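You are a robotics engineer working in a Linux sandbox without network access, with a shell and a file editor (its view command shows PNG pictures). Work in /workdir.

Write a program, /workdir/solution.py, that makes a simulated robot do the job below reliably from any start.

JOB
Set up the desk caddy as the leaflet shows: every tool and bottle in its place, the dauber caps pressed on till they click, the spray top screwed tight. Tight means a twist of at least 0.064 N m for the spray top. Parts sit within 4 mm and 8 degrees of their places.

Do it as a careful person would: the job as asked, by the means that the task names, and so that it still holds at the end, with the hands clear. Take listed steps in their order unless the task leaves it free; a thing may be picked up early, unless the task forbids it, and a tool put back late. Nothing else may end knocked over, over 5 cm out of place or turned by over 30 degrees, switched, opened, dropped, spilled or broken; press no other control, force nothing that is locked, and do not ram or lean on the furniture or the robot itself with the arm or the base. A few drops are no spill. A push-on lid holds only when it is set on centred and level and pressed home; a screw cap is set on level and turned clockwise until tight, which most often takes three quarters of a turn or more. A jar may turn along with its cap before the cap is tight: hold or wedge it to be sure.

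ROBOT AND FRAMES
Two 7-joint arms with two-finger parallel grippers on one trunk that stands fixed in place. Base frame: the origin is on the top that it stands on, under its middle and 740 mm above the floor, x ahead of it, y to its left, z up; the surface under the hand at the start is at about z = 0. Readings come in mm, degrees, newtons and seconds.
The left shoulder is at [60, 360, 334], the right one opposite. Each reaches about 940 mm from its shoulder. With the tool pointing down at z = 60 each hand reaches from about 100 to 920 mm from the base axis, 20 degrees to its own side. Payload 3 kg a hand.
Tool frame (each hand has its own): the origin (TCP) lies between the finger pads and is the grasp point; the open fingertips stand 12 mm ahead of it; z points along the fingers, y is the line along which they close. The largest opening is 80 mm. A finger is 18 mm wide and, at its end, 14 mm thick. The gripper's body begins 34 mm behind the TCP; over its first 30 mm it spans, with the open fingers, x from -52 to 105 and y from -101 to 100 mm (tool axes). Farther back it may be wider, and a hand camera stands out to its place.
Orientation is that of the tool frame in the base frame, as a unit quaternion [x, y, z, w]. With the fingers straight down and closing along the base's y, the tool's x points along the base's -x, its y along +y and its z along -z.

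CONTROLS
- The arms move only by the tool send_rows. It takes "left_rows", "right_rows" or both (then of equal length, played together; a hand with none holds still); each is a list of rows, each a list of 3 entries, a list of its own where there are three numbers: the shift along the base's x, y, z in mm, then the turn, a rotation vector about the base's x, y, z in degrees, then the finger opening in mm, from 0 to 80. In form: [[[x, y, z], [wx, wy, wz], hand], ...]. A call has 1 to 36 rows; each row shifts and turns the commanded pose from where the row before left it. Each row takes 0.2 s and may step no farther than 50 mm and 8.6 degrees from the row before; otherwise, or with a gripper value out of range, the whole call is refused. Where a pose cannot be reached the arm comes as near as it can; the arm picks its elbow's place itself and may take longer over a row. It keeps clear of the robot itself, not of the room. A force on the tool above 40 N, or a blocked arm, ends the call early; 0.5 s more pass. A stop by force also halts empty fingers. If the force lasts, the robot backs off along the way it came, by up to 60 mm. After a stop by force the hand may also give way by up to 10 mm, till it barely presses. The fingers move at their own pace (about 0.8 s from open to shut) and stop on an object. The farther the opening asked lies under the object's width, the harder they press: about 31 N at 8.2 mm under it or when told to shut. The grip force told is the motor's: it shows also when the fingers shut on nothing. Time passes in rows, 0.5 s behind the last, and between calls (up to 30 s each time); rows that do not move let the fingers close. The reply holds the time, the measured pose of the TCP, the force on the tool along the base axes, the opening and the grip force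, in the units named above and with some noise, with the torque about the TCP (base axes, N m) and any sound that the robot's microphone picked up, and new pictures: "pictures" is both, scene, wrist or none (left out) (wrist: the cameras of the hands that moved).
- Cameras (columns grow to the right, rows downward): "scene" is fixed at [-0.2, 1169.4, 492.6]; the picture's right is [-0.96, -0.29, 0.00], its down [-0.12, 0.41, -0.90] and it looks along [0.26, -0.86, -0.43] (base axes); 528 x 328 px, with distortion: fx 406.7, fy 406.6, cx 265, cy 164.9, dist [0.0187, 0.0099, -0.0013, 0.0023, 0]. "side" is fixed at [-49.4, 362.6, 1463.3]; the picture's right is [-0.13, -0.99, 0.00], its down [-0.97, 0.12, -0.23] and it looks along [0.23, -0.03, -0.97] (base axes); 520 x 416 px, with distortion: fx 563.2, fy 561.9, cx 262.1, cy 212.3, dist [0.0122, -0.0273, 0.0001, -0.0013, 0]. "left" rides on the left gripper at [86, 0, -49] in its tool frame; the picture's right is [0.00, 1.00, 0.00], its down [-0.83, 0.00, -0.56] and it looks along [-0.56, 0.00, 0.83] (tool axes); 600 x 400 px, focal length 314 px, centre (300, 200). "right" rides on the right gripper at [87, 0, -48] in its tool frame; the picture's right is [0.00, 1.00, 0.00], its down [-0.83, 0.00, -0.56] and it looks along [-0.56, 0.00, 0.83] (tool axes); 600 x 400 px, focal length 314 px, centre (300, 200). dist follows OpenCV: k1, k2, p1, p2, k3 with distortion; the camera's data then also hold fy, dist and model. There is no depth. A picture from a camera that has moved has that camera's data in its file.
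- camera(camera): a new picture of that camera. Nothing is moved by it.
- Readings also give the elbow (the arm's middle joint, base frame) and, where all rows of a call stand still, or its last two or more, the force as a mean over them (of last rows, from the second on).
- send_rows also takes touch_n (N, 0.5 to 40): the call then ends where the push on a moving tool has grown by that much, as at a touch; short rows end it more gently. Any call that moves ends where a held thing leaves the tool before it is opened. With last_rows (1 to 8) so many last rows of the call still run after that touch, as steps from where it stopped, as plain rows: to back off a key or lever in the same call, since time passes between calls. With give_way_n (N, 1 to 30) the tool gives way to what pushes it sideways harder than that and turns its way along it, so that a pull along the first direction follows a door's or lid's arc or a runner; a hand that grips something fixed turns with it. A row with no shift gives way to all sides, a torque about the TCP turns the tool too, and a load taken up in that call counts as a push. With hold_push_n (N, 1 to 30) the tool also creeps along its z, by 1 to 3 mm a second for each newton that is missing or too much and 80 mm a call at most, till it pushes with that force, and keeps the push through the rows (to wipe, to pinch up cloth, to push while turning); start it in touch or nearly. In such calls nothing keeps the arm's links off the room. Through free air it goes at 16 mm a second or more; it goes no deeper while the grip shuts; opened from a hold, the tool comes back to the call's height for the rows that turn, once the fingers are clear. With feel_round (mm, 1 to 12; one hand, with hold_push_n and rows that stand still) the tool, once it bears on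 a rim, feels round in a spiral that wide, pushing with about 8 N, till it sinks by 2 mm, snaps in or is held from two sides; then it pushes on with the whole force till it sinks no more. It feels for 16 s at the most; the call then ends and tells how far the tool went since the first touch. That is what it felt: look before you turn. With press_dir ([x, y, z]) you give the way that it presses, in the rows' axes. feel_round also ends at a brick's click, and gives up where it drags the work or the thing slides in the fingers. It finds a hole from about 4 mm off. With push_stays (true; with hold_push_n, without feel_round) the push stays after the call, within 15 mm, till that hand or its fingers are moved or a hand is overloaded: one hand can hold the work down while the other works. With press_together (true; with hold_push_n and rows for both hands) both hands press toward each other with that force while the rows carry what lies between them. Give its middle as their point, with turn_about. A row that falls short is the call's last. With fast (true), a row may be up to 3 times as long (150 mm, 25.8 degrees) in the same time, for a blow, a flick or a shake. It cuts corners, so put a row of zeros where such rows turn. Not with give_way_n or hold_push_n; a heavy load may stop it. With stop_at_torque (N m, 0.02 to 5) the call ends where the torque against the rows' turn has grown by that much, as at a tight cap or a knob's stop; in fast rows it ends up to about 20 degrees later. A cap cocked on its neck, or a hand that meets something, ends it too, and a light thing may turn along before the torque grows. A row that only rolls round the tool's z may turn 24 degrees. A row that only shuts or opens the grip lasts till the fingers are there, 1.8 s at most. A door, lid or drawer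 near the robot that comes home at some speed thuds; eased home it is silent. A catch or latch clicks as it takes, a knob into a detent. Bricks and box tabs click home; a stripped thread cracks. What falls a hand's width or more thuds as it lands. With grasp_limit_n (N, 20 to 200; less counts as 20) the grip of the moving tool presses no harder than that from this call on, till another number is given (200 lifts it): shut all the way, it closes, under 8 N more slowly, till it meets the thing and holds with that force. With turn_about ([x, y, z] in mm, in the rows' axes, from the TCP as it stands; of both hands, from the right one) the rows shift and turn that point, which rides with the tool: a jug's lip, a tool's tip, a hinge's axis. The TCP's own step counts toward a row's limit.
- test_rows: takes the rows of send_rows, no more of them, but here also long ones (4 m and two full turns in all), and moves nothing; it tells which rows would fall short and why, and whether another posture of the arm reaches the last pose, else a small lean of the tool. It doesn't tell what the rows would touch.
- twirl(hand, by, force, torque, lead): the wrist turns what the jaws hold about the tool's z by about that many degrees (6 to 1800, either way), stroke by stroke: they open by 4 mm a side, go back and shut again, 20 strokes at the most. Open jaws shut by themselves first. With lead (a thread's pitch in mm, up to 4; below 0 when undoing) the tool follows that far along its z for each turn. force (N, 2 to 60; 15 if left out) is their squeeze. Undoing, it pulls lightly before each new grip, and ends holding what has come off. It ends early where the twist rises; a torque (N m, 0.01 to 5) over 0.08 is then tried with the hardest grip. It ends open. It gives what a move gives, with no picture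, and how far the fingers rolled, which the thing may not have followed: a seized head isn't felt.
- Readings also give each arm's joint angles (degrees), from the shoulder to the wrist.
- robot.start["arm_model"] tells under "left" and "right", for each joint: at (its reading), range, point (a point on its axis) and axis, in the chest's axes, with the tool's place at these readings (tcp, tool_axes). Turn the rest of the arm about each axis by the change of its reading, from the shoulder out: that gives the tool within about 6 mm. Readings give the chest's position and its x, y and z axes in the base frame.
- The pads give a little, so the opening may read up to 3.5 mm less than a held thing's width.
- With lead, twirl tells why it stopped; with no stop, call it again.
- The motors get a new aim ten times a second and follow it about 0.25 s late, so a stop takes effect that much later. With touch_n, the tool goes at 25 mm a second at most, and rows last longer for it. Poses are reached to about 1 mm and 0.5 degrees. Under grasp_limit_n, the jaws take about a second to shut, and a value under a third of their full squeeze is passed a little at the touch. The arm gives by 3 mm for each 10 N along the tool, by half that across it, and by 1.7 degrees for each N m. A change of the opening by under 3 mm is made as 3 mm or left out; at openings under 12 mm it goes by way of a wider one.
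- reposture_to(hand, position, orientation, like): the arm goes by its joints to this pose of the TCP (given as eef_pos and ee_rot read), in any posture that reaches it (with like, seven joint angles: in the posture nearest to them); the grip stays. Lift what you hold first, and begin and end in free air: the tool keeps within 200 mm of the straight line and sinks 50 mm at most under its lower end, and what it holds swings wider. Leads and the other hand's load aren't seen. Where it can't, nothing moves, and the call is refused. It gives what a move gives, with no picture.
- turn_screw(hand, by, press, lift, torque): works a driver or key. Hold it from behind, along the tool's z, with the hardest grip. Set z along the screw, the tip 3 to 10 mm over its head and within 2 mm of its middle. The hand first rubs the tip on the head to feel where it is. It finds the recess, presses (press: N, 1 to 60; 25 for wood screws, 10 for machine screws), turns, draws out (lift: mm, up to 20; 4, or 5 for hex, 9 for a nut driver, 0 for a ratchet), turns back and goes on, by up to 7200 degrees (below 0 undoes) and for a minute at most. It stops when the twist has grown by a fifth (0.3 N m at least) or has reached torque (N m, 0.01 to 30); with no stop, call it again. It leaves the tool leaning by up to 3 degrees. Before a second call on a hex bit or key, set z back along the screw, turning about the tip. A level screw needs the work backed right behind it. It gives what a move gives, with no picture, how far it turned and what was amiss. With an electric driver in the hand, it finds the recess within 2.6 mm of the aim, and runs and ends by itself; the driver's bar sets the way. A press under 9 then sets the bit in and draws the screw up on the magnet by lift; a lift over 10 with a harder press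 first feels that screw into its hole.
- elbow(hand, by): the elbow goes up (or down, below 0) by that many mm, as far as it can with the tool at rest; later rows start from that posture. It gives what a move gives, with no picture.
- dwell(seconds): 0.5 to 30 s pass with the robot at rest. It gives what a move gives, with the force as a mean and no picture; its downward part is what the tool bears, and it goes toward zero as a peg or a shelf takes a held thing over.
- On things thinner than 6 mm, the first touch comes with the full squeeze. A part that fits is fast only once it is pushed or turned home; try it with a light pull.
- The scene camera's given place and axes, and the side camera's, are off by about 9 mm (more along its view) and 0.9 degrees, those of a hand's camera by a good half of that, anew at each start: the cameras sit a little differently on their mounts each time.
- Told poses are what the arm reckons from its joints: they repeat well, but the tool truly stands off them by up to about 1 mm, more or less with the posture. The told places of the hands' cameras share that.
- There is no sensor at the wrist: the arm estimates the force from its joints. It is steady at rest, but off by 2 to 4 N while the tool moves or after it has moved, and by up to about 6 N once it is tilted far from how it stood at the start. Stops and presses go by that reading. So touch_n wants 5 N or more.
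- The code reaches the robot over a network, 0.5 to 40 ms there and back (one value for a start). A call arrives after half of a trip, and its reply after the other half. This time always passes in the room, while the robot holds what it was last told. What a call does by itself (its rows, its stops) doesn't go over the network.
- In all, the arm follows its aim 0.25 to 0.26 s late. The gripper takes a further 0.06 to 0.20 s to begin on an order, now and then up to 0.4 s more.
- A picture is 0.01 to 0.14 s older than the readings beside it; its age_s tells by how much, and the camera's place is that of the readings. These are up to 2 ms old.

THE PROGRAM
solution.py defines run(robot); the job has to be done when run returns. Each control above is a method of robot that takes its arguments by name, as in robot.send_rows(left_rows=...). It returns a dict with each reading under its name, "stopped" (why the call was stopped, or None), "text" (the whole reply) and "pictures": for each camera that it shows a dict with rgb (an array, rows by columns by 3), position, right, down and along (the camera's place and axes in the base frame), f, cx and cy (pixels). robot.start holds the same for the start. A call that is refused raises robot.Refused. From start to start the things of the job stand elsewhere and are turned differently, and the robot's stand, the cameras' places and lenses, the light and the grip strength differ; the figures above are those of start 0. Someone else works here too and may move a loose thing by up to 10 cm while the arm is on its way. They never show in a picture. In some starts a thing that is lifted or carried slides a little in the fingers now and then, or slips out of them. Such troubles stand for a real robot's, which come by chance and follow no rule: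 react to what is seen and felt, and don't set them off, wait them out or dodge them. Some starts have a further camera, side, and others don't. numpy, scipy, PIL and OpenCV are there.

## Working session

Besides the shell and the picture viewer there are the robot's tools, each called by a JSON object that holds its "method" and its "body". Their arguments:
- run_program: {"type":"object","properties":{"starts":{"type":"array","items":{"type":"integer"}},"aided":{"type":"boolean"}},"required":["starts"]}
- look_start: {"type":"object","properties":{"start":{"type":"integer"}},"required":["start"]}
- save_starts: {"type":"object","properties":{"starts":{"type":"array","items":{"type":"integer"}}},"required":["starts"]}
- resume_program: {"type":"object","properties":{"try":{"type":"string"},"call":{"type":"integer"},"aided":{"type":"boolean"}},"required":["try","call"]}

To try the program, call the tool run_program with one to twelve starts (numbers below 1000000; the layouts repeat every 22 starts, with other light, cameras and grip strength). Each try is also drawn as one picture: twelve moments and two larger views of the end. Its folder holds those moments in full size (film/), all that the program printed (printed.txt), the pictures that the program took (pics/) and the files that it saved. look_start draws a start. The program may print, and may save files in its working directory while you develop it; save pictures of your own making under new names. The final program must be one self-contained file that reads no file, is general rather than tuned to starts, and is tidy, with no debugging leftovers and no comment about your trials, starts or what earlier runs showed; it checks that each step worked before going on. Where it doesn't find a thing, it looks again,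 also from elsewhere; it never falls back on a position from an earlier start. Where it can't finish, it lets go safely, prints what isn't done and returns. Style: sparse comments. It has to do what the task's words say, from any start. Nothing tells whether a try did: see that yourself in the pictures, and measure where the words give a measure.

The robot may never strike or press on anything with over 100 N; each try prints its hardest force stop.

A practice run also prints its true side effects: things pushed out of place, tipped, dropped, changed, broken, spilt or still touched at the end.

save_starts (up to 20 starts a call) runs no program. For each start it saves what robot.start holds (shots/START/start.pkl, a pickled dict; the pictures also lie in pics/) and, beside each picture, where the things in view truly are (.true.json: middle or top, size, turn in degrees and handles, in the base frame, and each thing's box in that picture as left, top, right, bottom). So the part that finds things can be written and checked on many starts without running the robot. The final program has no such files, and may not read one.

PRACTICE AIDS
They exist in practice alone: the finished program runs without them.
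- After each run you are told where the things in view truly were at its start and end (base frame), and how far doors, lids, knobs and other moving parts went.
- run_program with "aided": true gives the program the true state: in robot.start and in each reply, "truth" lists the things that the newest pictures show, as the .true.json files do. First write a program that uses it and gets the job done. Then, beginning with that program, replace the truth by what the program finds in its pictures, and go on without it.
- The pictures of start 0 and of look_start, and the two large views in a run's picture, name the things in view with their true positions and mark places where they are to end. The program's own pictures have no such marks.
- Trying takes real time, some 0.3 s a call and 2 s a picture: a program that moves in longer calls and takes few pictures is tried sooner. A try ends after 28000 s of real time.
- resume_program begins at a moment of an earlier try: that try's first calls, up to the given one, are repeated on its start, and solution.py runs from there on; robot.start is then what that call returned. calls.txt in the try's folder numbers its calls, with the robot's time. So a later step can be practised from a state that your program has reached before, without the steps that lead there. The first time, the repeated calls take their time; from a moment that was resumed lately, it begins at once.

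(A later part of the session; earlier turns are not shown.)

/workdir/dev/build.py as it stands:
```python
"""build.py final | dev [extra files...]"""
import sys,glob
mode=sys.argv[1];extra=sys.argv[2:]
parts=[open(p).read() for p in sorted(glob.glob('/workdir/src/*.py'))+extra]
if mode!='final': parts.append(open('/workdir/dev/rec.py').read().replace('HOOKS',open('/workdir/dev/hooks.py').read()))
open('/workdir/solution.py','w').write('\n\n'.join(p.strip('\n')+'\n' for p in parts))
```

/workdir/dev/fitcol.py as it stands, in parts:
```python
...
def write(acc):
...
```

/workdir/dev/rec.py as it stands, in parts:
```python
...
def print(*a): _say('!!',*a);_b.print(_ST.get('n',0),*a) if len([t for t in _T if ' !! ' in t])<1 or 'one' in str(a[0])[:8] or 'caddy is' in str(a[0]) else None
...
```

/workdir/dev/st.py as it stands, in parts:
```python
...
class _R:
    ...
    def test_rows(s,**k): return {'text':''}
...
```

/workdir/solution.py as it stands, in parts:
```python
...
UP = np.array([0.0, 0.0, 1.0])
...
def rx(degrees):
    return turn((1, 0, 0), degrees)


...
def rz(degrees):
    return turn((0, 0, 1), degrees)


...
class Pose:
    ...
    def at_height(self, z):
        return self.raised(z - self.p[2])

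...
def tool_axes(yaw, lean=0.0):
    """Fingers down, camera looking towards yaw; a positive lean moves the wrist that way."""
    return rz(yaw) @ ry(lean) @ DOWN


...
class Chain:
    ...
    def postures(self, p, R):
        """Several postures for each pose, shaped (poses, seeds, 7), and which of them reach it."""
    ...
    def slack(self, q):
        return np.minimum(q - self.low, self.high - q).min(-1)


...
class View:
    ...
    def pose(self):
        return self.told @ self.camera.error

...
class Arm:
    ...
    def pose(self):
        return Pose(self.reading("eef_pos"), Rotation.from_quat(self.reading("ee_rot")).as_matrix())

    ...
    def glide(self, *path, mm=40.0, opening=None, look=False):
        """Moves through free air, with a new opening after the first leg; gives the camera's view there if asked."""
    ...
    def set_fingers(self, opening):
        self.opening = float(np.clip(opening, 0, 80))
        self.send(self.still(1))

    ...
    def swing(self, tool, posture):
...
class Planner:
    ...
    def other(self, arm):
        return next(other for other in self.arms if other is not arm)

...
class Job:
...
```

```bash
cd /workdir && cat src/80_job.py
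```

```text
# ---------------------------------------------------------------- the job

PITCH, TIGHT, NOTCH = 3.0, 0.085, 15
PECKS = [(0, 0), (2, 0), (-2, 0), (0, 2), (0, -2), (4, 0), (-4, 0), (0, 4), (0, -4)]


class Job:
    def __init__(self, robot):
        readings = dict(robot.start)
        self.arms = [Arm(name, robot, readings) for name in HANDS]
        self.world = World([arm.chain.shoulder for arm in self.arms])
        self.planner = Planner(self.world, self.arms)
        self.pilot = Pilot(self.planner)
        self.lookout = Lookout(self.pilot)
        self.things = [self.world[name] for name in SEATS]

    def holder(self, thing):
        return next((arm for arm in self.arms if arm.held is thing), None)

    def done(self, thing):
        return thing.seated and not thing.doubted and (thing.fast or thing.kind not in ("cap", "spray top"))

    def reach(self, thing, pick):
        """Grips a thing after a close look at it; gives the height from which the hand came down."""
        arm, grip, planned = pick.arm, pick.grip, levelled(thing, thing.pose)
        hover = hover_over(thing, planned, grip)
        station = self.pilot.travel(arm, pick.stations, hover, grip.opening)
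        hold, view = station.tool.inv() @ planned, arm.look()
        found = self.lookout.spot(thing, [view], around(thing.centre, 120))
        goal = levelled(thing, thing.pose) @ hold.inv()
        self.lookout.audit(view)
        thing.doubted = not found or norm(goal.p - station.tool.p) > 12
        if thing.doubted or norm(goal.p - station.tool.p) > 6 or norm(rotvec(goal.R @ station.tool.R.T)) > 8:
            raise Setback("it isn't where it was")
        if arm.feel((goal.raised(hover - 2), 5), (goal, 5)) and arm.pose.p[2] > goal.p[2] + 2:
            self.planner.barred.append((arm, station.tool))
            raise Bump(arm)
        off = arm.pose.inv()(goal.p) * (1, 0, 1)
        arm.grasp(thing, hold.shifted(off), grip.width)
        return hover

    def take(self, thing, pick):
        arm, hover = pick.arm, self.reach(thing, pick)
        self.lookout.check_hold(arm, [arm.glide(arm.pose.raised(hover), mm=10, look=True)])

    def shove(self, thing, arm, stations, shift):
        """Pushes a thing along the desk with the shut fingertips."""
        station = self.pilot.travel(arm, stations, 40, 0)
        arm.set_fingers(0)
        if not arm.feel((station.tool, 5)):
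            arm.feel((station.tool.shifted(shift), 4), force=10)
        near, back = thing.centre + (arm.pose.p - station.tool.p) * (1, 1, 0), arm.pose.shifted(-6 * unit(shift))
        self.world.lose(thing, near)
        arm.glide(back, back.raised(40), mm=10)

    def hand_over(self, giver, taken, stations):
        thing, taker, opening = giver.held, self.planner.other(giver), taken.opening + 12
        self.pilot.travel(giver, stations[:1])
        self.pilot.travel(taker, stations[1:], opening=opening, alone=False)
        giver.glide(backed(stations[0].tool, -MEETING_GAP))

        def seen_from(tool):
            return taker.glide(tool, look=True).without(*giver.screens(), edge=3)

        try:
            views = [seen_from(stations[1].tool @ Pose((0, aside, 0))) for aside in (-35, 35)]
            self.lookout.check_hold(giver, views)
            goal = thing.pose @ taken.pose
            if not hands_fit(giver.grip(), taken) or not taker.can_glide(stations[1].tool, backed(goal, 45), goal):
                raise Setback("the hands can't meet")
            taker.glide(stations[1].tool)
            views.append(seen_from(backed(goal, 45)))
            goal = fit(thing.shape, thing.pose, views, (1, 1, 1, 0.5, 0.5, 0.5), slack=1.5)[0] @ taken.pose
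            if taker.feel((goal, 5)):
                raise Bump(taker)
            taker.grasp(thing, taken.pose.inv().shifted(taker.pose.inv()(goal.p) * (1, 0, 1)), taken.width)
        except Setback:
            self.planner.barred.append((taker, stations[1].tool))
            taker.set_fingers(opening)
            taker.glide(stations[1].tool)
            raise
        giver.let_go(giver.grip().opening + 10)
        giver.glide(stations[0].tool)
        taker.glide(backed(taker.pose, 50))

    def release(self, arm):
        """Lets go of what has been set down, and gives the view from above it."""
        thing, grip = arm.held, arm.grip()
        arm.ease()
        arm.let_go(grip.opening)
        return arm.glide(arm.pose.raised(hover_over(thing, thing.pose, grip)), mm=15, look=True)

    def put_down(self, arm, stations, pose):
        thing = arm.held
        self.pilot.travel(arm, stations, 40)
        self.lookout.check_hold(arm, [arm.look()])
        lows = [(arm.pose @ hold)(thing.shape.corners)[:, 2].min() for hold in (arm.hold, arm.slid or arm.hold)]
        arm.feel((arm.pose.raised(5 - min(lows)), 4), (arm.pose.raised(-max(lows) - 5), 1.5), force=6)
        view = self.release(arm)
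        near = thing.centre
        self.world.lose(thing, near)
        self.lookout.spot(thing, [view], around(near, 40))

    def aim(self, arm):
        """The tool's pose with the held thing in its seat, by a fresh look at both, and whether its own camera looked."""
        thing, seat = arm.held, None
        plain = thing.kind not in (*TOOLS, "divider") and not arm.balks
        plain = plain and arm.sees(self.world.seat(thing)(UP * SEATS[thing.name].depth))
        for own in (True, False, True) if plain else (False, True):
            views = [arm.look()] if own else self.lookout.witness(arm)
            if views:
                self.lookout.check_hold(arm, views)
                seat = None if plain and arm.slid else self.lookout.sight_seat(thing, views)
            if seat:
                break
            plain = False
        else:
            host = self.world[SEATS[thing.name].host]
            host.doubted = self.world["caddy"].doubted = True
            raise Setback(f"the {host.name} doesn't look as it should")
        if thing.shape.order:
            R = min(seat.R @ spins_of(thing), key=lambda R: norm(rotvec(R @ thing.pose.R.T)))
        else:
            R = aligned(thing.pose.R[:, 2], UP) @ thing.pose.R
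        return Pose(seat.p, R) @ arm.hold.inv(), own

    def lower(self, arm, goal, depth):
        """Lowers the load gently past the rim and on till it stands; gives how far above its seat it ends."""
        legs = [(goal.raised(depth + up), mm) for up, mm in ((9, 4), (4, 2), (-4, 1))]
        if not arm.feel(*(leg for leg in legs if leg[0].p[2] < arm.pose.p[2] - 1), force=6):
            arm.feel(*[(goal.raised(4), 5)] * (depth > 14), (goal.raised(-5), 2))
        return arm.pose.p[2] - goal.p[2]

    def find_way_in(self, arm, goal):
        """Lowers the load into its seat, feeling for the way where it meets a rim; tells whether it got there."""
        depth, on_neck = SEATS[arm.held.name].depth, arm.held.kind == "spray top"
        slack, above = 4 if on_neck else 3, self.lower(arm, goal, depth)
        for x, y in PECKS if on_neck else ():
            if slack < above < depth + 5:
                aside = goal.shifted(rz(heading(goal.R[:, 1]) - 90) @ (x, y, 0))
                arm.glide(arm.pose.at_height(goal.p[2] + depth + 5), aside.raised(depth + 5), mm=6)
                above = self.lower(arm, aside, depth)
        if not on_neck and slack < above < depth + 5:
            arm.push(arm.still(10), 10, feel_round=4)
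            arm.feel((arm.pose.at_height(goal.p[2] - 5), 3))
        return abs(arm.pose.p[2] - goal.p[2]) < slack

    def insert(self, arm, stations):
        thing, depth = arm.held, SEATS[arm.held.name].depth
        station = self.pilot.travel(arm, stations, depth + HOVER)
        for _ in range(3):
            goal, own = self.aim(arm)
            if norm(goal.p - station.tool.p) > 10 or norm(rotvec(goal.R @ station.tool.R.T)) > 6:
                raise Setback("it has shifted in the fingers")
            above = goal.raised(depth + 12)
            if not own or (norm((above.p - arm.pose.p)[:2]) < 3 and norm(rotvec(goal.R @ arm.pose.R.T)) < 1.5):
                break
            arm.glide(above, mm=10)
        if not self.find_way_in(arm, goal):
            arm.ease()
            arm.glide(arm.pose.at_height(max(arm.pose.p[2] + 10, goal.p[2] + depth + HOVER)), mm=10)
            raise Setback("it won't go in")
        if thing.kind == "spray top":
            return self.screw(arm)
        view = self.release(arm)
        thing.pose, thing.host, thing.fast = self.world.seat(thing), self.world[SEATS[thing.name].host], "snap" in arm.heard
        seen = thing.kind in TOOLS or self.lookout.sight(thing, [view], LIKELY)
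        thing.doubted = thing.kind == "cup" or arm.balks > 0 or not seen

    def press(self, cap):
        """Pushes a cap home with the shut fingertips."""
        top = cap.pose(UP * cap.shape.height)
        options = [(stations[0].cost + 3 * arm.parked, arm, stations) for arm in self.arms
                   if (stations := self.planner.press_points(arm, top))]
        if not options:
            raise Impasse("no hand gets at it")
        _, arm, stations = min(options, key=lambda option: option[0])
        station = self.pilot.travel(arm, stations, 10, 0)
        arm.set_fingers(0)
        arm.heard = ""
        arm.feel((station.tool.raised(-9), 2))
        for _ in range(2):
            if "snap" not in arm.heard:
                arm.push(arm.still(12), 30)
        cap.fast, proud = "snap" in arm.heard, arm.pose.p[2] > station.tool.p[2]
        arm.ease()
        arm.glide(station.tool.raised(10), mm=10)
        if not cap.fast:
            cap.doubted, cap.host = True, None if proud else cap.host
            raise Setback("it didn't click")

    def screw(self, arm):
        """Turns the top on its neck till it is tight, pushing on it so that the bottle stands fast."""
        top, start, width = arm.held, arm.pose, arm.width
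        axis, twists, before = Pose(top.pose.p), top.twists, len(top.twists)
        arm.held, top.host = None, self.world[SEATS[top.name].host]
        relief = self.world.relief(top, top.host)

        def rolled(angle, notches):
            sunk = np.diff(np.minimum(7, PITCH * NOTCH / 360 * np.array([before, notches])))
            return (axis @ Pose(R=rz(angle)) @ axis.inv() @ start).raised(-sunk[0])

        def free(sense):
            for angle in range(0, 120, NOTCH):
                tool = rolled(sense * (angle + NOTCH), 99)
                if np.isinf(self.planner.room(tool.p[None], tool.R[None], 30, relief)[0]) or not arm.can_glide(tool):
                    return angle
            return 120

        def rise(count):
            """How far the last twists lie over those of the first turn, when the thread was loose."""
            return np.mean(twists[-count:]) - np.mean(twists[:26]) if len(twists) > 40 else 0.0

        fore = free(-1)
        back = min(free(1), 120 - fore) if fore < 120 else 0
        stroke, push = fore, 18
        while True:
            arm.push(arm.still(5), push)
            for _ in range(stroke // NOTCH):
                arm.push([[[0, 0, 0], [0, 0, -NOTCH / 2], 0]] * 2, push, turn_about=((axis.p - arm.pose.p) * (1, 1, 0)).tolist())
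                twists.append(float(arm.reading("wrist_torque")[2]))
            top.fast = bool(max(rise(8) - 0.06, rise(16), rise(40) + 0.015) > TIGHT)
            if len(twists) > 55 and rise(8) < 0.11:
                push = min(push + 4, 30)
            arm.ease()
            arm.set_fingers(width + 8)
            if top.fast or len(twists) > before + 140 or fore + back == 0:
                break
            stroke, again = fore + back, rolled(back, len(twists))
            arm.glide(arm.pose.towards(again, 0.1))
            arm.glide(again)
            arm.set_fingers(0)
            if abs(arm.width - width) > 3:
                top.doubted = True
                raise Setback("it isn't on its neck")
        top.pose = self.world.seat(top).raised(-6)
        view = arm.glide(arm.pose.raised(40), mm=15, look=True)
        top.doubted = not self.lookout.sight(top, [view], LIKELY)
        if not top.fast:
            raise Impasse("it doesn't feel tight")

    def carry_on(self, arm, errand):
        """One step onward with what the hand holds."""
        grip = arm.grip()
        stations = errand.seatings(arm, grip)
        direct = stations[0].cost if stations else np.inf
        for cost, taken in islice(errand.passes(arm, grip), 12) if direct > PASS_COST + 3 else ():
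            meeting = self.planner.meeting(arm, grip, taken, MEETING_GAP) if cost + 2 < direct else None
            if meeting:
                return self.hand_over(arm, taken, meeting)
        rest = errand.rest(arm, grip) if errand.resting_cost(grip) + 3 < direct else None
        if rest:
            return self.put_down(arm, *rest)
        if not stations:
            raise Setback("there is nowhere to put it")
        return self.insert(arm, stations)

    def blocker(self, thing):
        """A loose thing that is in the way of taking this one."""
        loose = [other for other in self.things if other is not thing and other.pose is not None and other.host is None
                 and norm(other.centre - thing.centre) < 180]
        loose.sort(key=lambda other: norm(other.centre - thing.centre))
        for count in range(1, 4):
            for others in combinations(loose, count):
                if Errand(self.planner, thing, relief=self.world.relief(thing, *others)).within_reach():
                    return others[0]
        return None

    def step(self, thing, to_seat):
        """Does the next thing that this one needs."""
        needed = (self.world["caddy"], self.world[SEATS[thing.name].host], thing)
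        for other in self.world.things.values():
            if other.doubted or (other.pose is None and other in needed):
                return self.lookout.seek(other)
        if thing.seated and thing.kind == "cap":
            return self.press(thing)
        errand = Errand(self.planner, thing, self.world.seat(thing) if to_seat else None)
        arm = self.holder(thing)
        if arm:
            return self.carry_on(arm, errand)
        pick = errand.pick(relays=not thing.seated)
        if pick.arm and thing.seated:
            self.reach(thing, pick)
            return self.screw(pick.arm)
        if pick.arm:
            return self.take(thing, pick)
        if thing.seated:
            raise Impasse("no hand gets at it")
        blocker = self.blocker(thing)
        if blocker:
            return self.set_aside(blocker)
        shove = errand.shove()
        if not shove:
            raise Impasse("no hand gets at it")
        return self.shove(thing, *shove)

    def persist(self, thing, to_seat, finished):
        setbacks = 0
        for _ in range(40):
            if finished():
                return
            try:
                self.step(thing, to_seat)
            except Setback as setback:
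                print(f"{thing.name}: {setback}")
                self.recover(setback)
                setbacks += 0.5 if isinstance(setback, NoWay) else 1
                if setbacks > 7 or isinstance(setback, Impasse):
                    break
        for arm in self.arms:
            if arm.held:
                self.abandon(arm)

    def set_aside(self, thing):
        place = thing.centre
        self.persist(thing, False, lambda: thing.pose is not None and not self.holder(thing) and norm(thing.centre - place) > 40)

    def recover(self, setback):
        if isinstance(setback, Dropped):
            arm, thing = setback.arm, setback.arm.held
            self.world.lose(thing, arm.pose.p)
            arm.let_go(arm.opening + 20)
            arm.call("dwell", seconds=5)
        for thing in self.world.things.values() if isinstance(setback, Bump) else ():
            if thing.pose is not None and thing.host is None and thing.name != "leaflet" and not self.holder(thing):
                thing.doubted |= bool(norm(thing.centre - setback.place) < 80 + thing.shape.reach)
        for arm in self.arms:
            arm.balks += not isinstance(setback, NoWay)
            if not arm.held and not arm.parked and arm.pose.p[2] < 120:
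                with suppress(Setback):
                    if arm.opening == 0 and arm.width > 1:
                        arm.set_fingers(arm.width + 10)
                    arm.glide(arm.pose.raised(20), mm=10)

    def abandon(self, arm):
        """Sets down what can't be brought to its seat."""
        for _ in range(3):
            try:
                rest = arm.held and Errand(self.planner, arm.held).rest(arm, arm.grip())
                if rest:
                    self.put_down(arm, *rest)
            except Setback as setback:
                self.recover(setback)
        if arm.held:
            thing = arm.held
            with suppress(Setback):
                arm.feel((arm.pose.at_height(10), 5))
                self.release(arm)
            arm.held = None
            self.world.lose(thing, arm.pose.p)

    def clear_ways(self, first):
        """Moves aside what would be out of reach once the things before it, from this one on, stand in the caddy."""
        start = self.things.index(first)
        for k, thing in list(enumerate(self.things))[start + 1:]:
            if thing.pose is not None and not thing.seated:
                then = self.world.relief(thing, as_seated=self.things[start:k])
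                if not Errand(self.planner, thing, relief=then).within_reach() and (
                        Errand(self.planner, thing).within_reach() or (start and self.blocker(thing))):
                    self.set_aside(thing)

    def work(self):
        self.lookout.take_stock()
        for _ in range(3):
            for thing in self.things:
                host = self.world[SEATS[thing.name].host]
                if not self.done(thing) and (host.seated or host.name == "caddy"):
                    if thing in self.things[:2]:
                        self.clear_ways(thing)
                    self.planner.barred.clear()
                    self.persist(thing, True, lambda: self.done(thing))
            self.lookout.inspect()
            if all(map(self.done, self.things)):
                break

    def withdraw(self):
        for arm in self.arms:
            with suppress(Setback):
                self.pilot.park(arm)


def run(robot):
    job = Job(robot)
    try:
        job.work()
    except Setback as setback:
        print(f"Stopped: {setback}")
    job.withdraw()
    left = [thing.name for thing in job.things if not job.done(thing)]
    print("Not done: " + ", ".join(left) if left else "The caddy is set up.")
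```

```bash
cd /workdir && cat dev/hooks.py dev/st.py dev/t_meet2.py dev/t_pinch.py; ls dev; ls | head -50
```

```text
_wrap(Job,'take',lambda s,t,p:f'{t.name} {p.arm.name} {_gd(p.grip.pose)} c{p.cost:.1f} at {_pd(t.pose)}')
_wrap(Job,'insert',lambda s,a,st:f'{a.held.name} {a.name} {_gd(a.hold.inv())} c{st[0].cost:.1f}')
_wrap(Job,'hand_over',lambda s,a,g,st:f'{a.held.name} {a.name} {_gd(a.hold.inv())} -> {_gd(g.pose)}')
_wrap(Job,'put_down',lambda s,a,st,p:f'{a.held.name} {a.name} {_pd(p)}')
_wrap(Job,'shove',lambda s,t,a,st,sh:f'{t.name} {a.name} {sh.round()}')
_wrap(Job,'abandon',lambda s,a:a.held.name)
_wrap(Job,'press',lambda s,c:c.name)
_wrap(Job,'set_aside',lambda s,c:c.name)
_wrap(Job,'screw',lambda s,a:'',lambda s,r,a:(s.world['spray top'].fast,np.round([np.mean(s.world['spray top'].twists[k:k+8]) for k in range(0,len(s.world['spray top'].twists),8)],2)))
_wrap(Job,'aim',None,lambda s,r,a:f'{(r[0].p-a.pose.p).round(1)} {rotvec(r[0].R@a.pose.R.T).round(1)} {r[1]}')
_wrap(Lookout,'seek',lambda s,t,*a:t.name,lambda s,r,t,*a:_pd(t.pose))
_wrap(Lookout,'inspect',lambda s:'')
_wrap(Lookout,'calibrate',None,lambda s,r,*a:str([np.r_[x.camera.error.p,rotvec(x.camera.error.R)].round(1).tolist() for x in s.arms])+_pd(s.world['caddy'].pose))
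_wrap(World,'find',None,lambda s,r,t,*a,**k:f'{t.name} {_pd(r[0])} {r[1]:.2f}')
_sight=Lookout.sight
def _sight2(s,t,v,*a):
    p0=t.pose;pose,sure=s.world.settle(t,t.pose,v,s.world.relief(t,clutter=False))
    _say('  sight',t.name,(pose(t.shape.centre)-p0(t.shape.centre)).round(1),'%.1f'%twist(pose.R@p0.R.T),'%.2f'%sure);return _sight(s,t,v,*a)
Lookout.sight=_sight2
_ch=Lookout.check_hold
def _ch2(s,a,v,*x,**k):
    h0,t0=a.taken[0],a.taken;r=_ch(s,a,v,*x,**k);t=a.held;rel=s.world.relief(t,clutter=False)
    _say('  hold',(a.taken[1].R.T@(a.hold.p-h0.p)).round(1),rotvec(a.hold.R@h0.R.T).round(1),'like %.2f'%s.world.likeness(t,t.pose,v,rel)[0],'own' if v[0].camera is a.camera else 'wit%d'%len(v),'w',a.width,'SLID'*(a.taken is not t0),'suspect %s'%(a.taken[1].R.T@(a.slid.p-h0.p)).round(1) if a.slid else '');return r
Lookout.check_hold=_ch2
_wrap(Arm,'feel',None,lambda s,r,*l,**k:f'{r} left {(s.pose.p-l[-1][0].p).round(1)} F{s.reading("contact_force").round()}')
_wrap(Arm,'push',None,lambda s,r,*l,**k:f'{s.pose.p.round(1)} Fz{s.reading("contact_force")[2]:.0f} Tz{s.reading("wrist_torque")[2]} {(r["stopped"] or "")[:150]}')
_wrap(Pilot,'travel',None,lambda s,r,a,*l,**k:f'{a.name} {a.pose.p.round()} c{r.cost:.1f} q{a.posture.round().astype(int).tolist()}')
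_wrap(Lookout,'audit',None,lambda s,r,v:[t.name for t in s.world.things.values() if t.doubted])
from v import *
class _R:
    class Refused(Exception): pass
    def test_rows(s,**k): return {'text':''}
_LC={}
def rundir(n): return sorted(glob.glob('/workdir/runs/'+n+'*'))[-1]
def logof(n):
    if n not in _LC: _LC[n]=pickle.load(open(rundir(n)+'/log.pkl','rb'))
    return _LC[n]
def state(n,i,after=False):
    """job with readings after call i and the world as before it (or before the next call)"""
    L=logof(n);r=_R();r.start=L[0];j=Job(r);rd=j.arms[0].readings
    for x in L[:i+1]: rd.update({k:v for k,v in x.items() if k!='pictures'})
    w=L[min(i+after,len(L)-1)]['world'];W=j.world;W.wall=w['wall'];P=lambda a:a and Pose(*a)
    for name,(p,h,f) in w['things'].items(): W[name].pose,W[name].host,W[name].fast=P(p),h and W[h],f
    W.clutter=np.kron(L[0]['clutter'],np.ones((5,5),np.float32));W.bulk=np.kron(L[0]['bulk'],np.ones((5,5)))>0
    for a in j.arms:
        e,t,h,hold,tk,a.opening=w['arms'][a.name];a.camera.error,a.camera.tables=P(e),(list(t) if isinstance(t,list) else [np.array(L[40]['world']['arms'][a.name][1])]*6)
        a.held,a.hold,a.taken=h and W[h],P(hold),tk and tuple(map(P,tk))
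        if a.held: a.held.pose=a.pose@a.hold
    j.arm=j.view=None
    for a in j.arms:
        p=(L[i].get('pictures') or {}).get(a.name)
        if p: j.arm,j.view=a,a.view({'pictures':{a.name:{**p,'rgb':cv2.imdecode(p['rgb'],1)}}})
    j.rec=L[i];return j
def picidx(n): return [i for i,r in enumerate(logof(n)) if i and set(r.get('pictures') or ())&set(HANDS)]
import sys,re; sys.path.insert(0,'/workdir/dev')
from st import *
np.set_printoptions(suppress=True,precision=0,linewidth=200)
out=pickle.load(open('/tmp/meet.pkl','rb'));j=state('034_start284',50);A={a.name:a for a in j.arms};seen=set();rows=[]
for o in out:
    a=A[o['h']];b=a.chain.balls(o['q'][None])[0];ob=j.planner.other(a).chain.balls(o['qo'][None])[0]
    G=norm(b[:,None]-b)-BALL_RADII[:,None]-BALL_RADII;G[~((BALL_LINKS>=5)[:,None]&(BALL_LINKS<=2))]=999
    H=norm(b[:,None]-ob)-BALL_RADII[:,None]-BALL_RADII;H[BALL_LINKS<3]=999
    c=Pose(o['p'],o['R'])(np.vstack([PALM_CLOUD,finger_cloud(round(o['w']))]));rad=min(norm(c[:,:2]-x.chain.shoulder[:2]).min() for x in j.arms)
    mast=j.world.robot[cells(c)];M=SHAPES['mast'].points[::40];md=norm(c[::3,None]-M).min() if abs(o['p'][1])<250 and o['p'][0]<300 else 999
    key=(o['n'],o['h'],tuple((o['p']/10).round()),tuple((o['q']/8).round()))
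    if key in seen: continue
    seen.add(key);rows.append((o,G.min(),np.unravel_index(G.argmin(),G.shape),H.min(),np.unravel_index(H.argmin(),H.shape),rad,md))
for bad in (True,False):
  print('BAD' if bad else 'OK');n=0
  for o,g,gi,h,hi,rad,md in sorted(rows,key=lambda r:min(r[1],r[3],r[5]-72)):
    if o['bad']==bad and o['ok'] and (not bad or 'meet' in o['why']) and (bad or n<22):
        n+=1;print(o['n'][-3:],o['i'],o['h'][0],o['k'],o['short'] or '',o['p'],'self %.0f'%g,*gi,'other %.0f'%h,*hi,'rad %.0f'%rad,'mast %.0f'%md if md<60 else '',(o['held'] or '')[:3])
import sys; sys.path.insert(0,'/workdir/dev')
from fake import *
import st
np.set_printoptions(suppress=True,precision=0,linewidth=200)
def pinches(P,t,N=4000):
    W=P.world;u=DICE.uniform(-1,1,(N,5));R=tool_axes(180*u[:,0],60*u[:,1])@rx(12*u[:,2])
    top=t.pose(t.shape.corners)[:,2].max()
    tip=t.centre*(1,1,0)+UP*(top*.55*(u[:,3:4]+1)/2)+R[:,:,0]*8*u[:,4:5]
    p=tip-R[:,:,2]*9
    pts=t.pose(t.shape.points[::20]);y=np.einsum('nkj,nj->nk',pts-p[:,None],R[:,:,1]);op=2*abs(y).max(1)+8
    rel=W.relief(t);out=[]
    for a in P.arms:
        S=[]
        for o in range(24,60,8):
            k=np.flatnonzero((op<=o)&(op>o-8))
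            if len(k): S+=[(round(s.cost,1),int(180*u[k[i],0]),int(60*u[k[i],1]),int(12*u[k[i],2]),int(s.tool.p[2]),int(s.posture[4])) for i,s in P.stations(a,p[k],R[k],o,rel,30).items()]
        print('   ',a.name,len(S),str(sorted(S)[:4]).replace('np.float64',''))
for n,i,name in (('034_start278',249,'spray top'),('034_start282',245,'spray top'),('034_start283',300,'spray top'),('034_start281',200,'third cap')):
    j=st.state(n,i,True);W=j.world;t=W[name];print(n,t.centre);pinches(j.planner,t)
    for x in W.things.values():
        if x.seated: x.pose=None
    pinches(j.planner,t);st._LC.clear()
for k,name in ((1,'first cap'),(4,'first cap'),(4,'spray top'),(8,'spray top'),(19,'scrubber')):
    W,arms,P=layout(k)
    for nm in ([name] if 'cap' not in name else CAPS):
        t=W[nm]
        if t.pose is not None and not Errand(P,t).within_reach(): print(k,nm,t.centre);pinches(P,t)
acc_a.pkl
base0.py
build.py
cal0.py
cal2.pkl
calls.py
drops.py
ed.py
ev.py
exp1.py
exp10.py
exp11.py
exp2.py
exp3.py
exp4.py
exp5.py
exp6.py
exp7.py
exp8.py
exp9.py
exp_meas.py
exp_survey.py
fake.py
fitcol.py
fitcol2.py
fitcol3.py
geo.py
hl.py
hooks.py
ins.py
kin0.py
lg.py
mkfound.py
mosaic.py
ortho.py
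pickerr.py
pv.py
rec.py
sb.py
scr.py
slides.py
st.py
survey_acc.pkl
sv.py
swings.pkl
t_cal.py
t_cup.py
t_cup2.py
t_fing.py
t_meet.py
t_meet2.py
t_near.py
t_one.py
t_own.py
t_pinch.py
t_plan.py
t_rack.py
t_ref.py
t_ref2.py
t_refu.py
t_refu2.py
t_refu3.py
t_refu4.py
t_refu5.py
t_refu6.py
t_refu7.py
t_rel.py
t_route.py
t_search.py
t_seeds.py
t_shape.py
t_shove.py
t_stock.py
t_stock2.py
t_stuck.py
t_why.py
t_world.py
tab.py
top.py
tr.py
tune.py
tune_caddy.py
v.py
dev
pics
runs
shots
solution.py
src
start0
view
```

```bash
cd /workdir && cat dev/fake.py dev/t_plan.py dev/top.py dev/t_stock2.py dev/t_meet.py; ls runs | tail -40; df -h . | tail -1
```

```text
from v import *
from hl import MODEL
class FakeRobot:
    class Refused(Exception): pass
    start={'arm_model':MODEL,'chest position':[0,0,334.]}
def setq(arm,q):
    p,R=arm.chain.tool(q[None]);arm.readings.update({arm.name+'_eef_pos':p[0],arm.name+'_ee_rot':Rotation.from_matrix(R[0]).as_quat(),arm.name+'_joint angles':q,arm.name+'_width':80})
def layout(k):
    """world for layout k: from a survey if there is one, else from the truth of a saved start"""
    rd={};arms=[Arm(h,FakeRobot,rd) for h in HANDS]
    for a in arms: setq(a,a.berth.posture)
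    W=World([a.chain.shoulder for a in arms]);W.clutter[:]=0
    run=[r for r in SURV if int(r[-2:])%22==k]
    if run:
        for n,a in pickle.load(open(run[0]+'/found2.pkl','rb')).items(): W[n].pose=Pose(*a)
        W.clutter=np.kron(pickle.load(open(run[0]+'/clutter.pkl','rb')),np.ones((5,5),np.float32));W.clutter[:180]=0
    else:
        import json
        T={}
        for s in (k,k+22):
            for f in glob.glob(f'/workdir/shots/{s}/**/*.true.json',recursive=True):
                d=json.load(open(f));d=d['things'] if isinstance(d,dict) else d
                T.update(truth_poses({'truth':[{**t,'centre':t.get('centre',t.get('middle'))} for t in d if 'yaw' in t]}))
        for n,q in T.items(): W['first cap' if n=='cap' else n].pose=q
        n=[n for n in STANDS['rack'] if n in T][0];W['rack'].pose=(T[n]@STANDS['rack'][n].inv()).at_height(0)
        for n,o in STANDS['rack'].items(): W[n].pose=W['rack'].pose@o
        if 'divider' in T: W['holder'].pose=T['divider'].at_height(0)
        W['leaflet'].pose=Pose((548,T['caddy'].p[1]+10,0),rz(-90)@rx(-30))
    W.wall=W['leaflet'].pose(W['leaflet'].shape.corners)[:,0].max()
    return W,arms,Planner(W,arms)
def seat_of(W,n): return W.seat(W[n])
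ORDER=tuple(SEATS)
def gd(g): 
    a=-g.pose.R[:,2];return 's%.0f b%.0f y%.0f'%(g.pose.p[2],np.degrees(np.arccos(a[2]))*(-1 if g.pose.R[2,0]<0 else 1),heading(g.pose.R[:,1])-90)
import sys; sys.path.insert(0,'/workdir/dev')
from fake import *
for k in ([int(a) for a in sys.argv[1].split(',')] if sys.argv[1]!='all' else range(22)):
    W,arms,P=layout(k);out=[];t0=time.time()
    for n in ORDER:
        th=W[n];seat=seat_of(W,n)
        if th.pose is not None:
            E=Errand(P,th,seat);c,arm,g,st=E.pick()
            if arm is None: out.append(f'{n}:NONE[{E.within_reach()},{len(E.takers(arms[0]))},{len(E.takers(arms[1]))}]')
            elif c>9:
                d=E.seating_cost(arm,g);way='d' if abs(g.cost+.7+st[0].cost+d-c)<.01 else 'rest' if abs(g.cost+.7+st[0].cost+E.resting_cost(g)-c)<.01 else 'pass'
                out.append(f'{n[:5]}:{arm.name[0]} {way} {c:.0f}'+(f' ({gd(g)} p{st[0].cost:.0f} d{d:.0f})' if len(sys.argv)>2 else ''))
        th.pose=seat
    print(k,W['caddy'].pose.p[:2].round(),'%.0fs'%(time.time()-t0),' | '.join(out),flush=True)
"""top.py cols run[:i] ...: relief maps, x up, y to the left"""
import sys; sys.path.insert(0,'/workdir/dev')
from st import *
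import st
def topmap(W,sc=1.0):
    H=W.relief().widened[0];K=W.relief(clutter=False).widened[0]
    im=np.dstack([np.clip(K*2.2+(K>0)*70,0,255)]*3).astype(np.uint8);im[(H>K+1)]=(0,60,130)
    (x0,y0),(x1,y1)=cells(np.array([-100.,-620])),cells(np.array([760.,820]))
    im=np.ascontiguousarray(im[x0:x1,y0:y1][::-1,::-1])
    for t in W.things.values():
        if t.pose is not None and not t.seated and t.name not in('leaflet','holder','rack'):
            x,y=cells(t.centre);cv2.putText(im,t.name[:3],(int(y1-y)-10,int(x1-x)),0,.38,(0,255,255),1)
    return cv2.resize(im,None,fx=sc,fy=sc,interpolation=cv2.INTER_AREA)
if __name__=='__main__':
    ims=[]
    for a in sys.argv[2:]:
        n,_,i=a.partition(':');L=logof(n)
        i=int(i) if i else next(i for i,x in enumerate(L) if x.get('world') and x['world']['things']['divider'][0])
        ims.append(topmap(state(n,i).world));st._LC.clear()
    mosaic(ims,'/workdir/view/a.png',int(sys.argv[1]),1,sys.argv[2:])
"""replays take_stock on the logged pictures"""
import sys; sys.path.insert(0,'/workdir/dev')
from st import *
import st
def stock(n):
    L=logof(n);r=st._R();r.start=L[0];j=Job(r);rd=j.arms[0].readings;idx=picidx(n);pos=[0]
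    def nxt():
        i=idx[pos[0]];pos[0]+=1
        for x in L[:i+1]: rd.update({k:v for k,v in x.items() if k!='pictures'})
        a=next(a for a in j.arms if a.name in L[i]['pictures']);p=L[i]['pictures'][a.name]
        return a,a.view({'pictures':{a.name:{**p,'rgb':cv2.imdecode(p['rgb'],1)}}})
    def survey(scatter=0):
        out=[]
        while idx[pos[0]]<38:
            a,v=nxt();out.append(v.without(*j.lookout.backdrop(a),edge=1))
        j.views=out
        return out
    j.lookout.survey=survey;j.lookout.look_at=lambda *a,**k:nxt()[1]
    for a in j.arms: a.glide=a.swing=lambda *a,**k:True
    j.notes=[];W=j.world;f=W.find;s=W.settle
    def find(t,*a,**k):
        r=f(t,*a,**k);j.notes.append((t.name,r[1]));return r
    W.find=find
    j.lookout.take_stock();T={}
    for x in L[:idx[pos[0]-1]]: T.update(truth_poses(x))
    return j,T
if __name__=='__main__':
  for run in sorted(sum((glob.glob('/workdir/runs/'+a+'*') for a in sys.argv[1:]),[])):
    n=run.split('/')[-1];t0=time.time()
    try: j,T=stock(n)
    except FileNotFoundError: continue
    W=j.world;out=[]
    for name,t in W.things.items():
        if t.pose is None: out.append(name+':NONE')
        elif name in T:
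            d=norm(t.centre-T[name](t.shape.centre));a=abs(twist(t.pose.R@T[name].R.T))*(t.shape.order==1)
            if d>5 or a>5: out.append(f'{name}:{d:.0f}mm {a:.0f}deg')
    print(n[-3:],'L%d'%(int(n.split('start')[1])%22),'%.0fs'%(time.time()-t0),'leaf %.0f'%twist(W['leaflet'].pose.R),' '.join(f'{a[:5]}{b:.2f}' for a,b in j.notes if b<.45),'|',*out,flush=True);st._LC.clear()
import sys,re; sys.path.insert(0,'/workdir/dev')
from st import *
import st
np.set_printoptions(suppress=True,precision=0,linewidth=200)
out=[]
for run in sorted(glob.glob('/workdir/runs/034*')):
    n=run.split('/')[-1];L=logof(n);j=state(n,50);A={a.name:a for a in j.arms};rd={}
    for i,r in enumerate(L):
        if i and r['call'][0]=='test_rows':
            k=r['call'][1];h=list(k)[0][:-5];a=A[h];o=j.planner.other(a);a.readings.update(rd)
            pose=a.pose;q=a.posture[None];m=re.search(r'fall short: row ([\d, ]+) \(row (\d+): ([^;]*); short by ([\d.]+) mm and ([\d.]+)',r['text'])
            if 'fall short' in r['text'] and not m: m=re.search(r'row ([\d, ]+) \(row (\d+): ([^;]*); short by ([\d.]+) mm and ([\d.]+)',r['text'])
            bad=int(m[2]) if m else 999
            for kk,row in enumerate(k[h+'_rows'],1):
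                nxt=Pose(pose.p+row[0],rotmat(np.array(row[1],float))@pose.R);N=max(1,int(max(norm(np.array(row[0]))/20,norm(np.array(row[1]))/5)))
                for s in range(1,N+1):
                    x=pose.towards(nxt,s/N);q,ok=a.chain.solve(q,x.p[None],x.R[None],4)
                pose=nxt
                out.append(dict(n=n,i=i,h=h,k=kk,q=q[0],ok=ok[0],qo=o.posture,w=a.width,p=pose.p,R=pose.R,bad=kk==bad,why=m[3] if kk==bad else '',short=(float(m[4]),float(m[5])) if kk==bad else 0,len=norm(np.array(row[0])),held=r['world']['arms'][h][2]))
                if kk==bad: break
        elif i and 'refused' not in r and r['call'][0]=='send_rows' and not any('out of reach' in x for x in r):
            for h in HANDS:
                if h+'_rows' in r['call'][1]:
                    a=A[h];a.readings.update(r);out.append(dict(n=n,i=i,h=h,k=0,q=a.posture,ok=True,qo=j.planner.other(a).posture,w=a.width,p=a.pose.p,R=a.pose.R,bad=False,why='',short=0,held=r['world']['arms'][h][2]))
        rd.update({k:v for k,v in r.items() if k!='pictures'})
    st._LC.clear()
pickle.dump(out,open('/tmp/meet.pkl','wb'))
from collections import Counter
print(len(out),Counter(o['why'] for o in out))
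024_start166
024_start34
024_start56
024_start78
025_start78
026_start56
027_start46
028_start56
029_start49
029_start59
029_start64
030_start49
030_start59
030_start64
031_start220
031_start221
031_start222
031_start223
031_start224
031_start225
031_start226
031_start227
031_start228
031_start229
031_start230
031_start231
033_start254
033_start255
034_start276
034_start277
034_start278
034_start279
034_start280
034_start281
034_start282
034_start283
034_start284
034_start285
034_start286
034_start287
/dev/vda        252G  4.8G   77G   6% /
```

```bash
cd /workdir && export OMP_NUM_THREADS=1 && python dev/build.py dev && timeout 500 python dev/t_stock2.py 034_start279 034_start281 2>&1 | tail -30
```

```text
279 L15 47s leaf -92 caddy0.23 |
281 L17 47s leaf -88 caddy0.34 |
```

```bash
cd /workdir && export OMP_NUM_THREADS=1 && python dev/top.py 3 034_start286 034_start287 031_start224 031_start228 034_start278 034_start281 034_start282 034_start283 031_start230 && python -c "
import cv2;print(cv2.imread('/workdir/view/a.png').shape)"
```

```text
(1290, 2160, 3)
```

View /workdir/view/a.png

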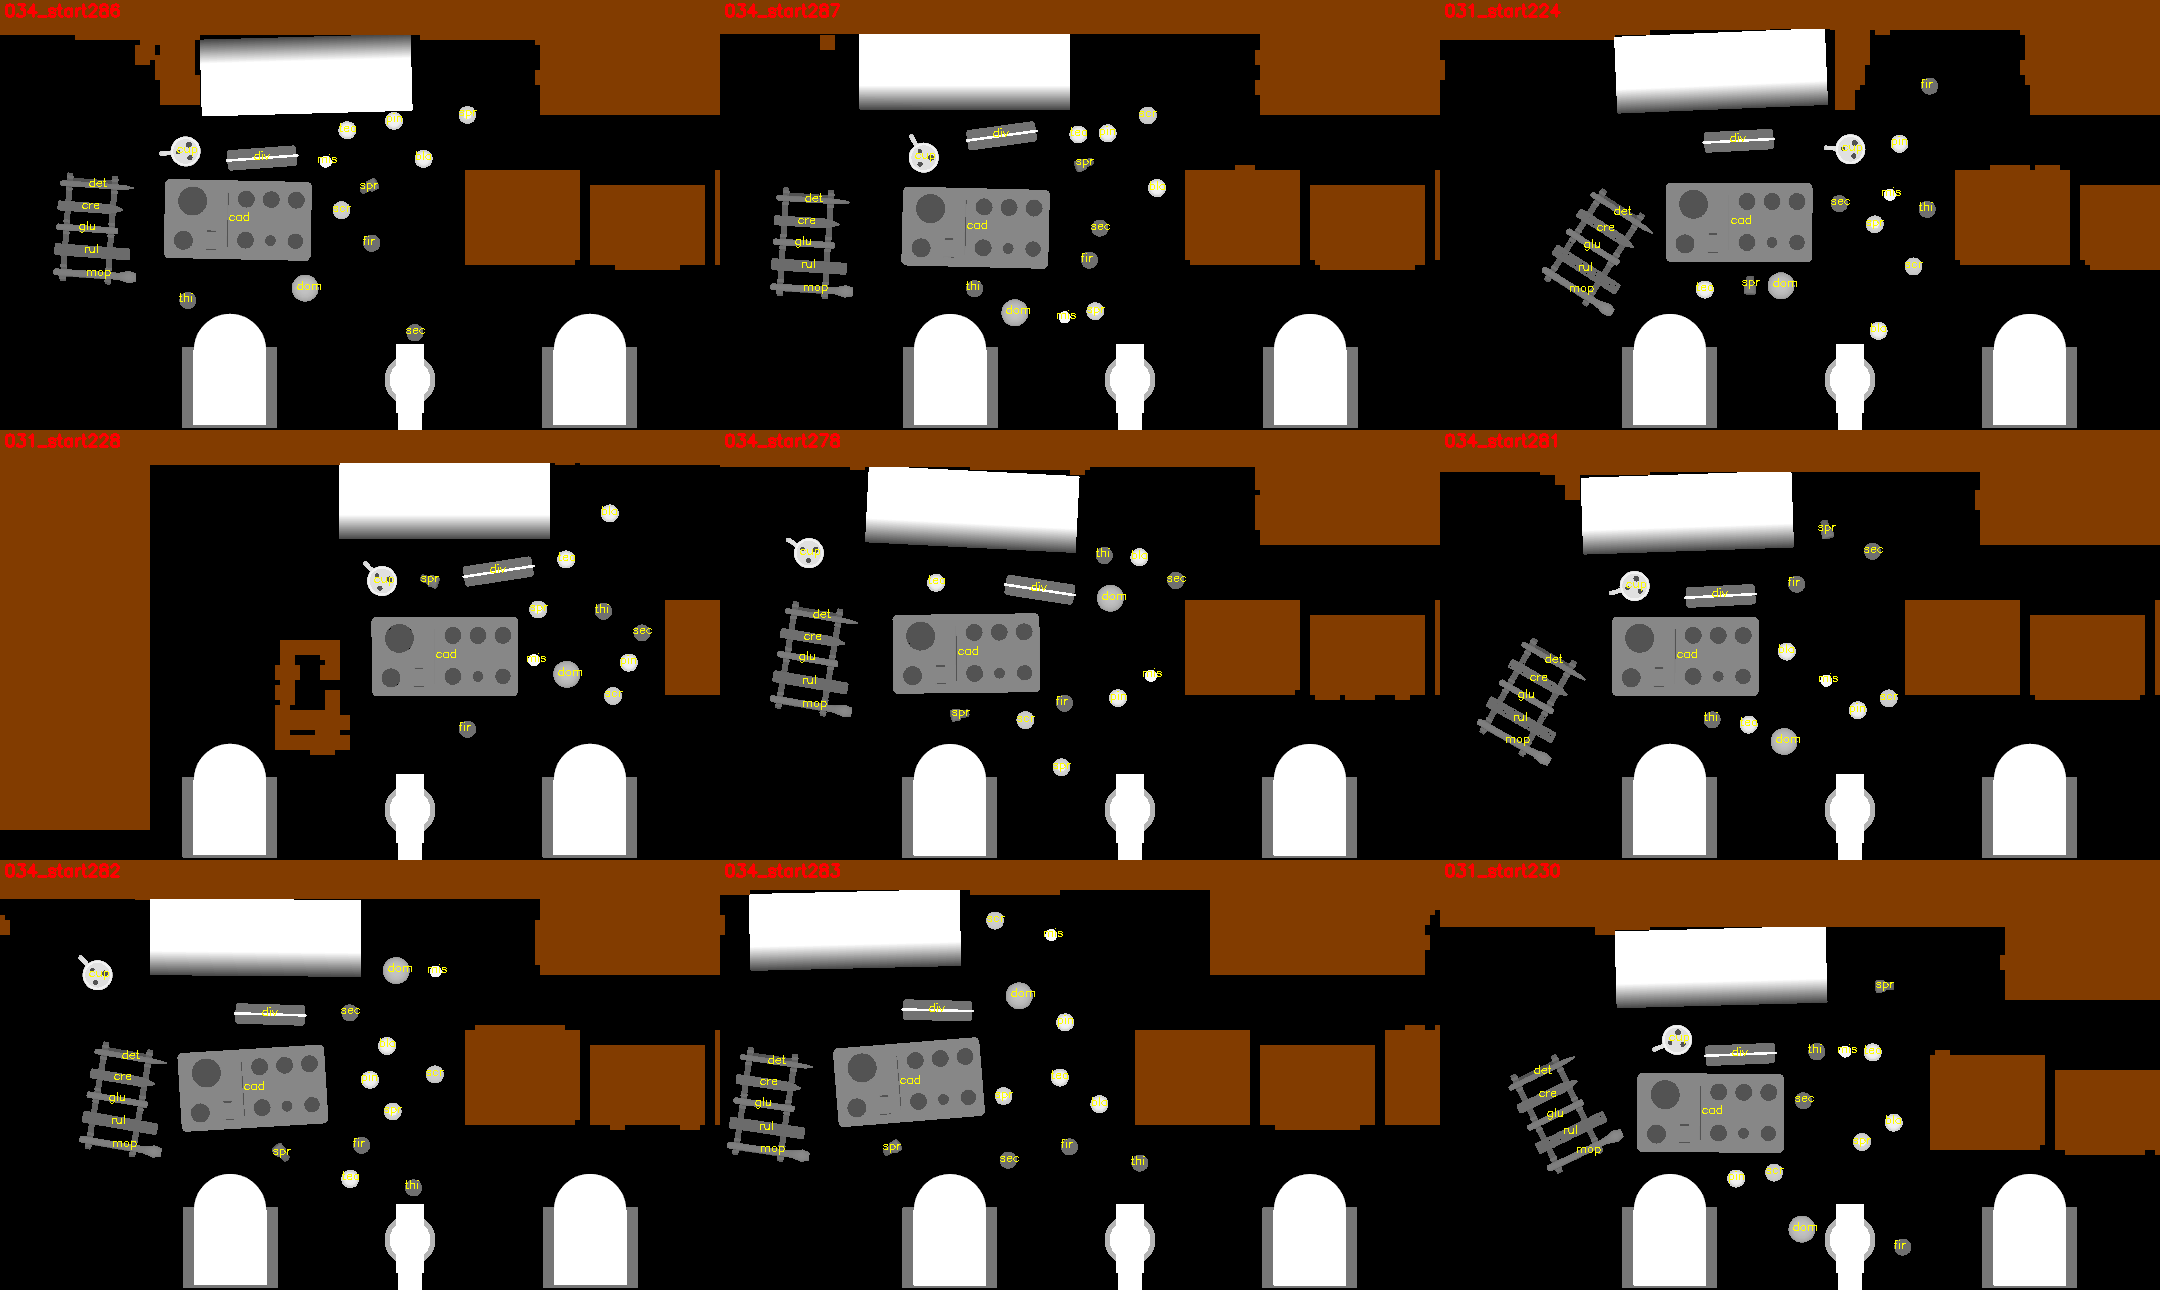

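```bash
cd /workdir && cat dev/build.py && cp solution.py /tmp/solution_dev_backup.py && cat > dev/exp12.py <<'EOF'
import re, pickle
def run(robot):
    job = Job(robot); L, Rt = job.arms; out = []
    for arm in job.arms: arm.glide(arm.pose.at_height(380))
    for arm in job.arms: arm.swing(arm.berth.tool, arm.berth.posture)
    def probe(arm, tag, centre, bearing, z, yaw, lean, r0=300, r1=20, side=0):
        R = tool_axes(bearing + yaw, lean) @ rx(side); way = rz(bearing)[:, 0]
        a, b = Pose(centre + r0 * way + z * UP, R), Pose(centre + r1 * way + z * UP, R)
        path = [Pose(arm.pose.p, R), a, b]
        rows = [row for p, q in zip([arm.pose, *path], path) for row in arm.rows(p, q, 900, 90)]
        text = robot.test_rows(**{arm.name + '_rows': rows})['text']
        out.append(dict(tag=tag, arm=arm.name, centre=centre, bearing=bearing, z=z, yaw=yaw, lean=lean, side=side, r1=r1, n=len(rows), text=text, q=arm.posture, p=arm.pose.p, R=arm.pose.R, w=arm.opening, qo=job.planner.other(arm).posture))
    def goto(arm, p, yaw):
        R = tool_axes(yaw); q, ok = (v[0] for v in arm.chain.postures(np.array([p], float), R[None]))
        k = np.argmax(np.where(ok, arm.chain.slack(q) - abs(q[:, 2]) / 5, -99)); print(arm.name, arm.swing(Pose(p, R), q[k], 2), arm.posture)
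    C = np.array([60., 360, 0])
    L.swing(L.far_berth.tool, L.far_berth.posture)
    for base in (0, 180):
        goto(Rt, (330, 100, 330), -45 + base)
        for w in (30, 80):
            Rt.set_fingers(w)
            for yaw in ((0, 15, 30, 60, 90, -30) if base == 0 else (180, 150, 120)):
                for lean in (-45, -30, -15, 0, 15, 30, 45, 60) if w == 30 else (0, 45):
                    for z in (14, 150) if w == 30 and yaw in (0, 90, 180) else (14,):
                        probe(Rt, 'ped', C, -45, z, yaw, lean)
    Rt.set_fingers(30); goto(Rt, (330, -100, 330), 0)
    for z in (14, 60, 120, 200, 280, 360, 450):
        for bearing in (0, -45, 30):
            for yaw in (0, 90):
                probe(Rt, 'mast', np.zeros(3), bearing, z, yaw, 0, 320, 0)
    Rt.swing(Rt.berth.tool, Rt.berth.posture); L.swing(L.berth.tool, L.berth.posture); L.set_fingers(30)
    for base in (0, 180):
        goto(L, (420, 360, 330), base)
        for yaw in ((0, 20, -20, 45, -45) if base == 0 else (180, 150)):
            for lean in (-45, -30, -15, 0, 8, 15, 22, 30, 45):
                probe(L, 'own', C, 0, 18, yaw, lean)
    pickle.dump(out, open('probe.pkl', 'wb')); print(len(out)); print(out[3]['text'])
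EOF
python - <<'EOF'
import glob,re
s=''.join(open(f).read()+'\n\n' for f in sorted(glob.glob('/workdir/src/*.py')))
open('/workdir/solution.py','w').write(s+open('/workdir/dev/exp12.py').read())
EOF
python -m py_compile solution.py
```

```text
"""build.py final | dev [extra files...]"""
import sys,glob
mode=sys.argv[1];extra=sys.argv[2:]
parts=[open(p).read() for p in sorted(glob.glob('/workdir/src/*.py'))+extra]
if mode!='final': parts.append(open('/workdir/dev/rec.py').read().replace('HOOKS',open('/workdir/dev/hooks.py').read()))
open('/workdir/solution.py','w').write('\n\n'.join(p.strip('\n')+'\n' for p in parts))
```

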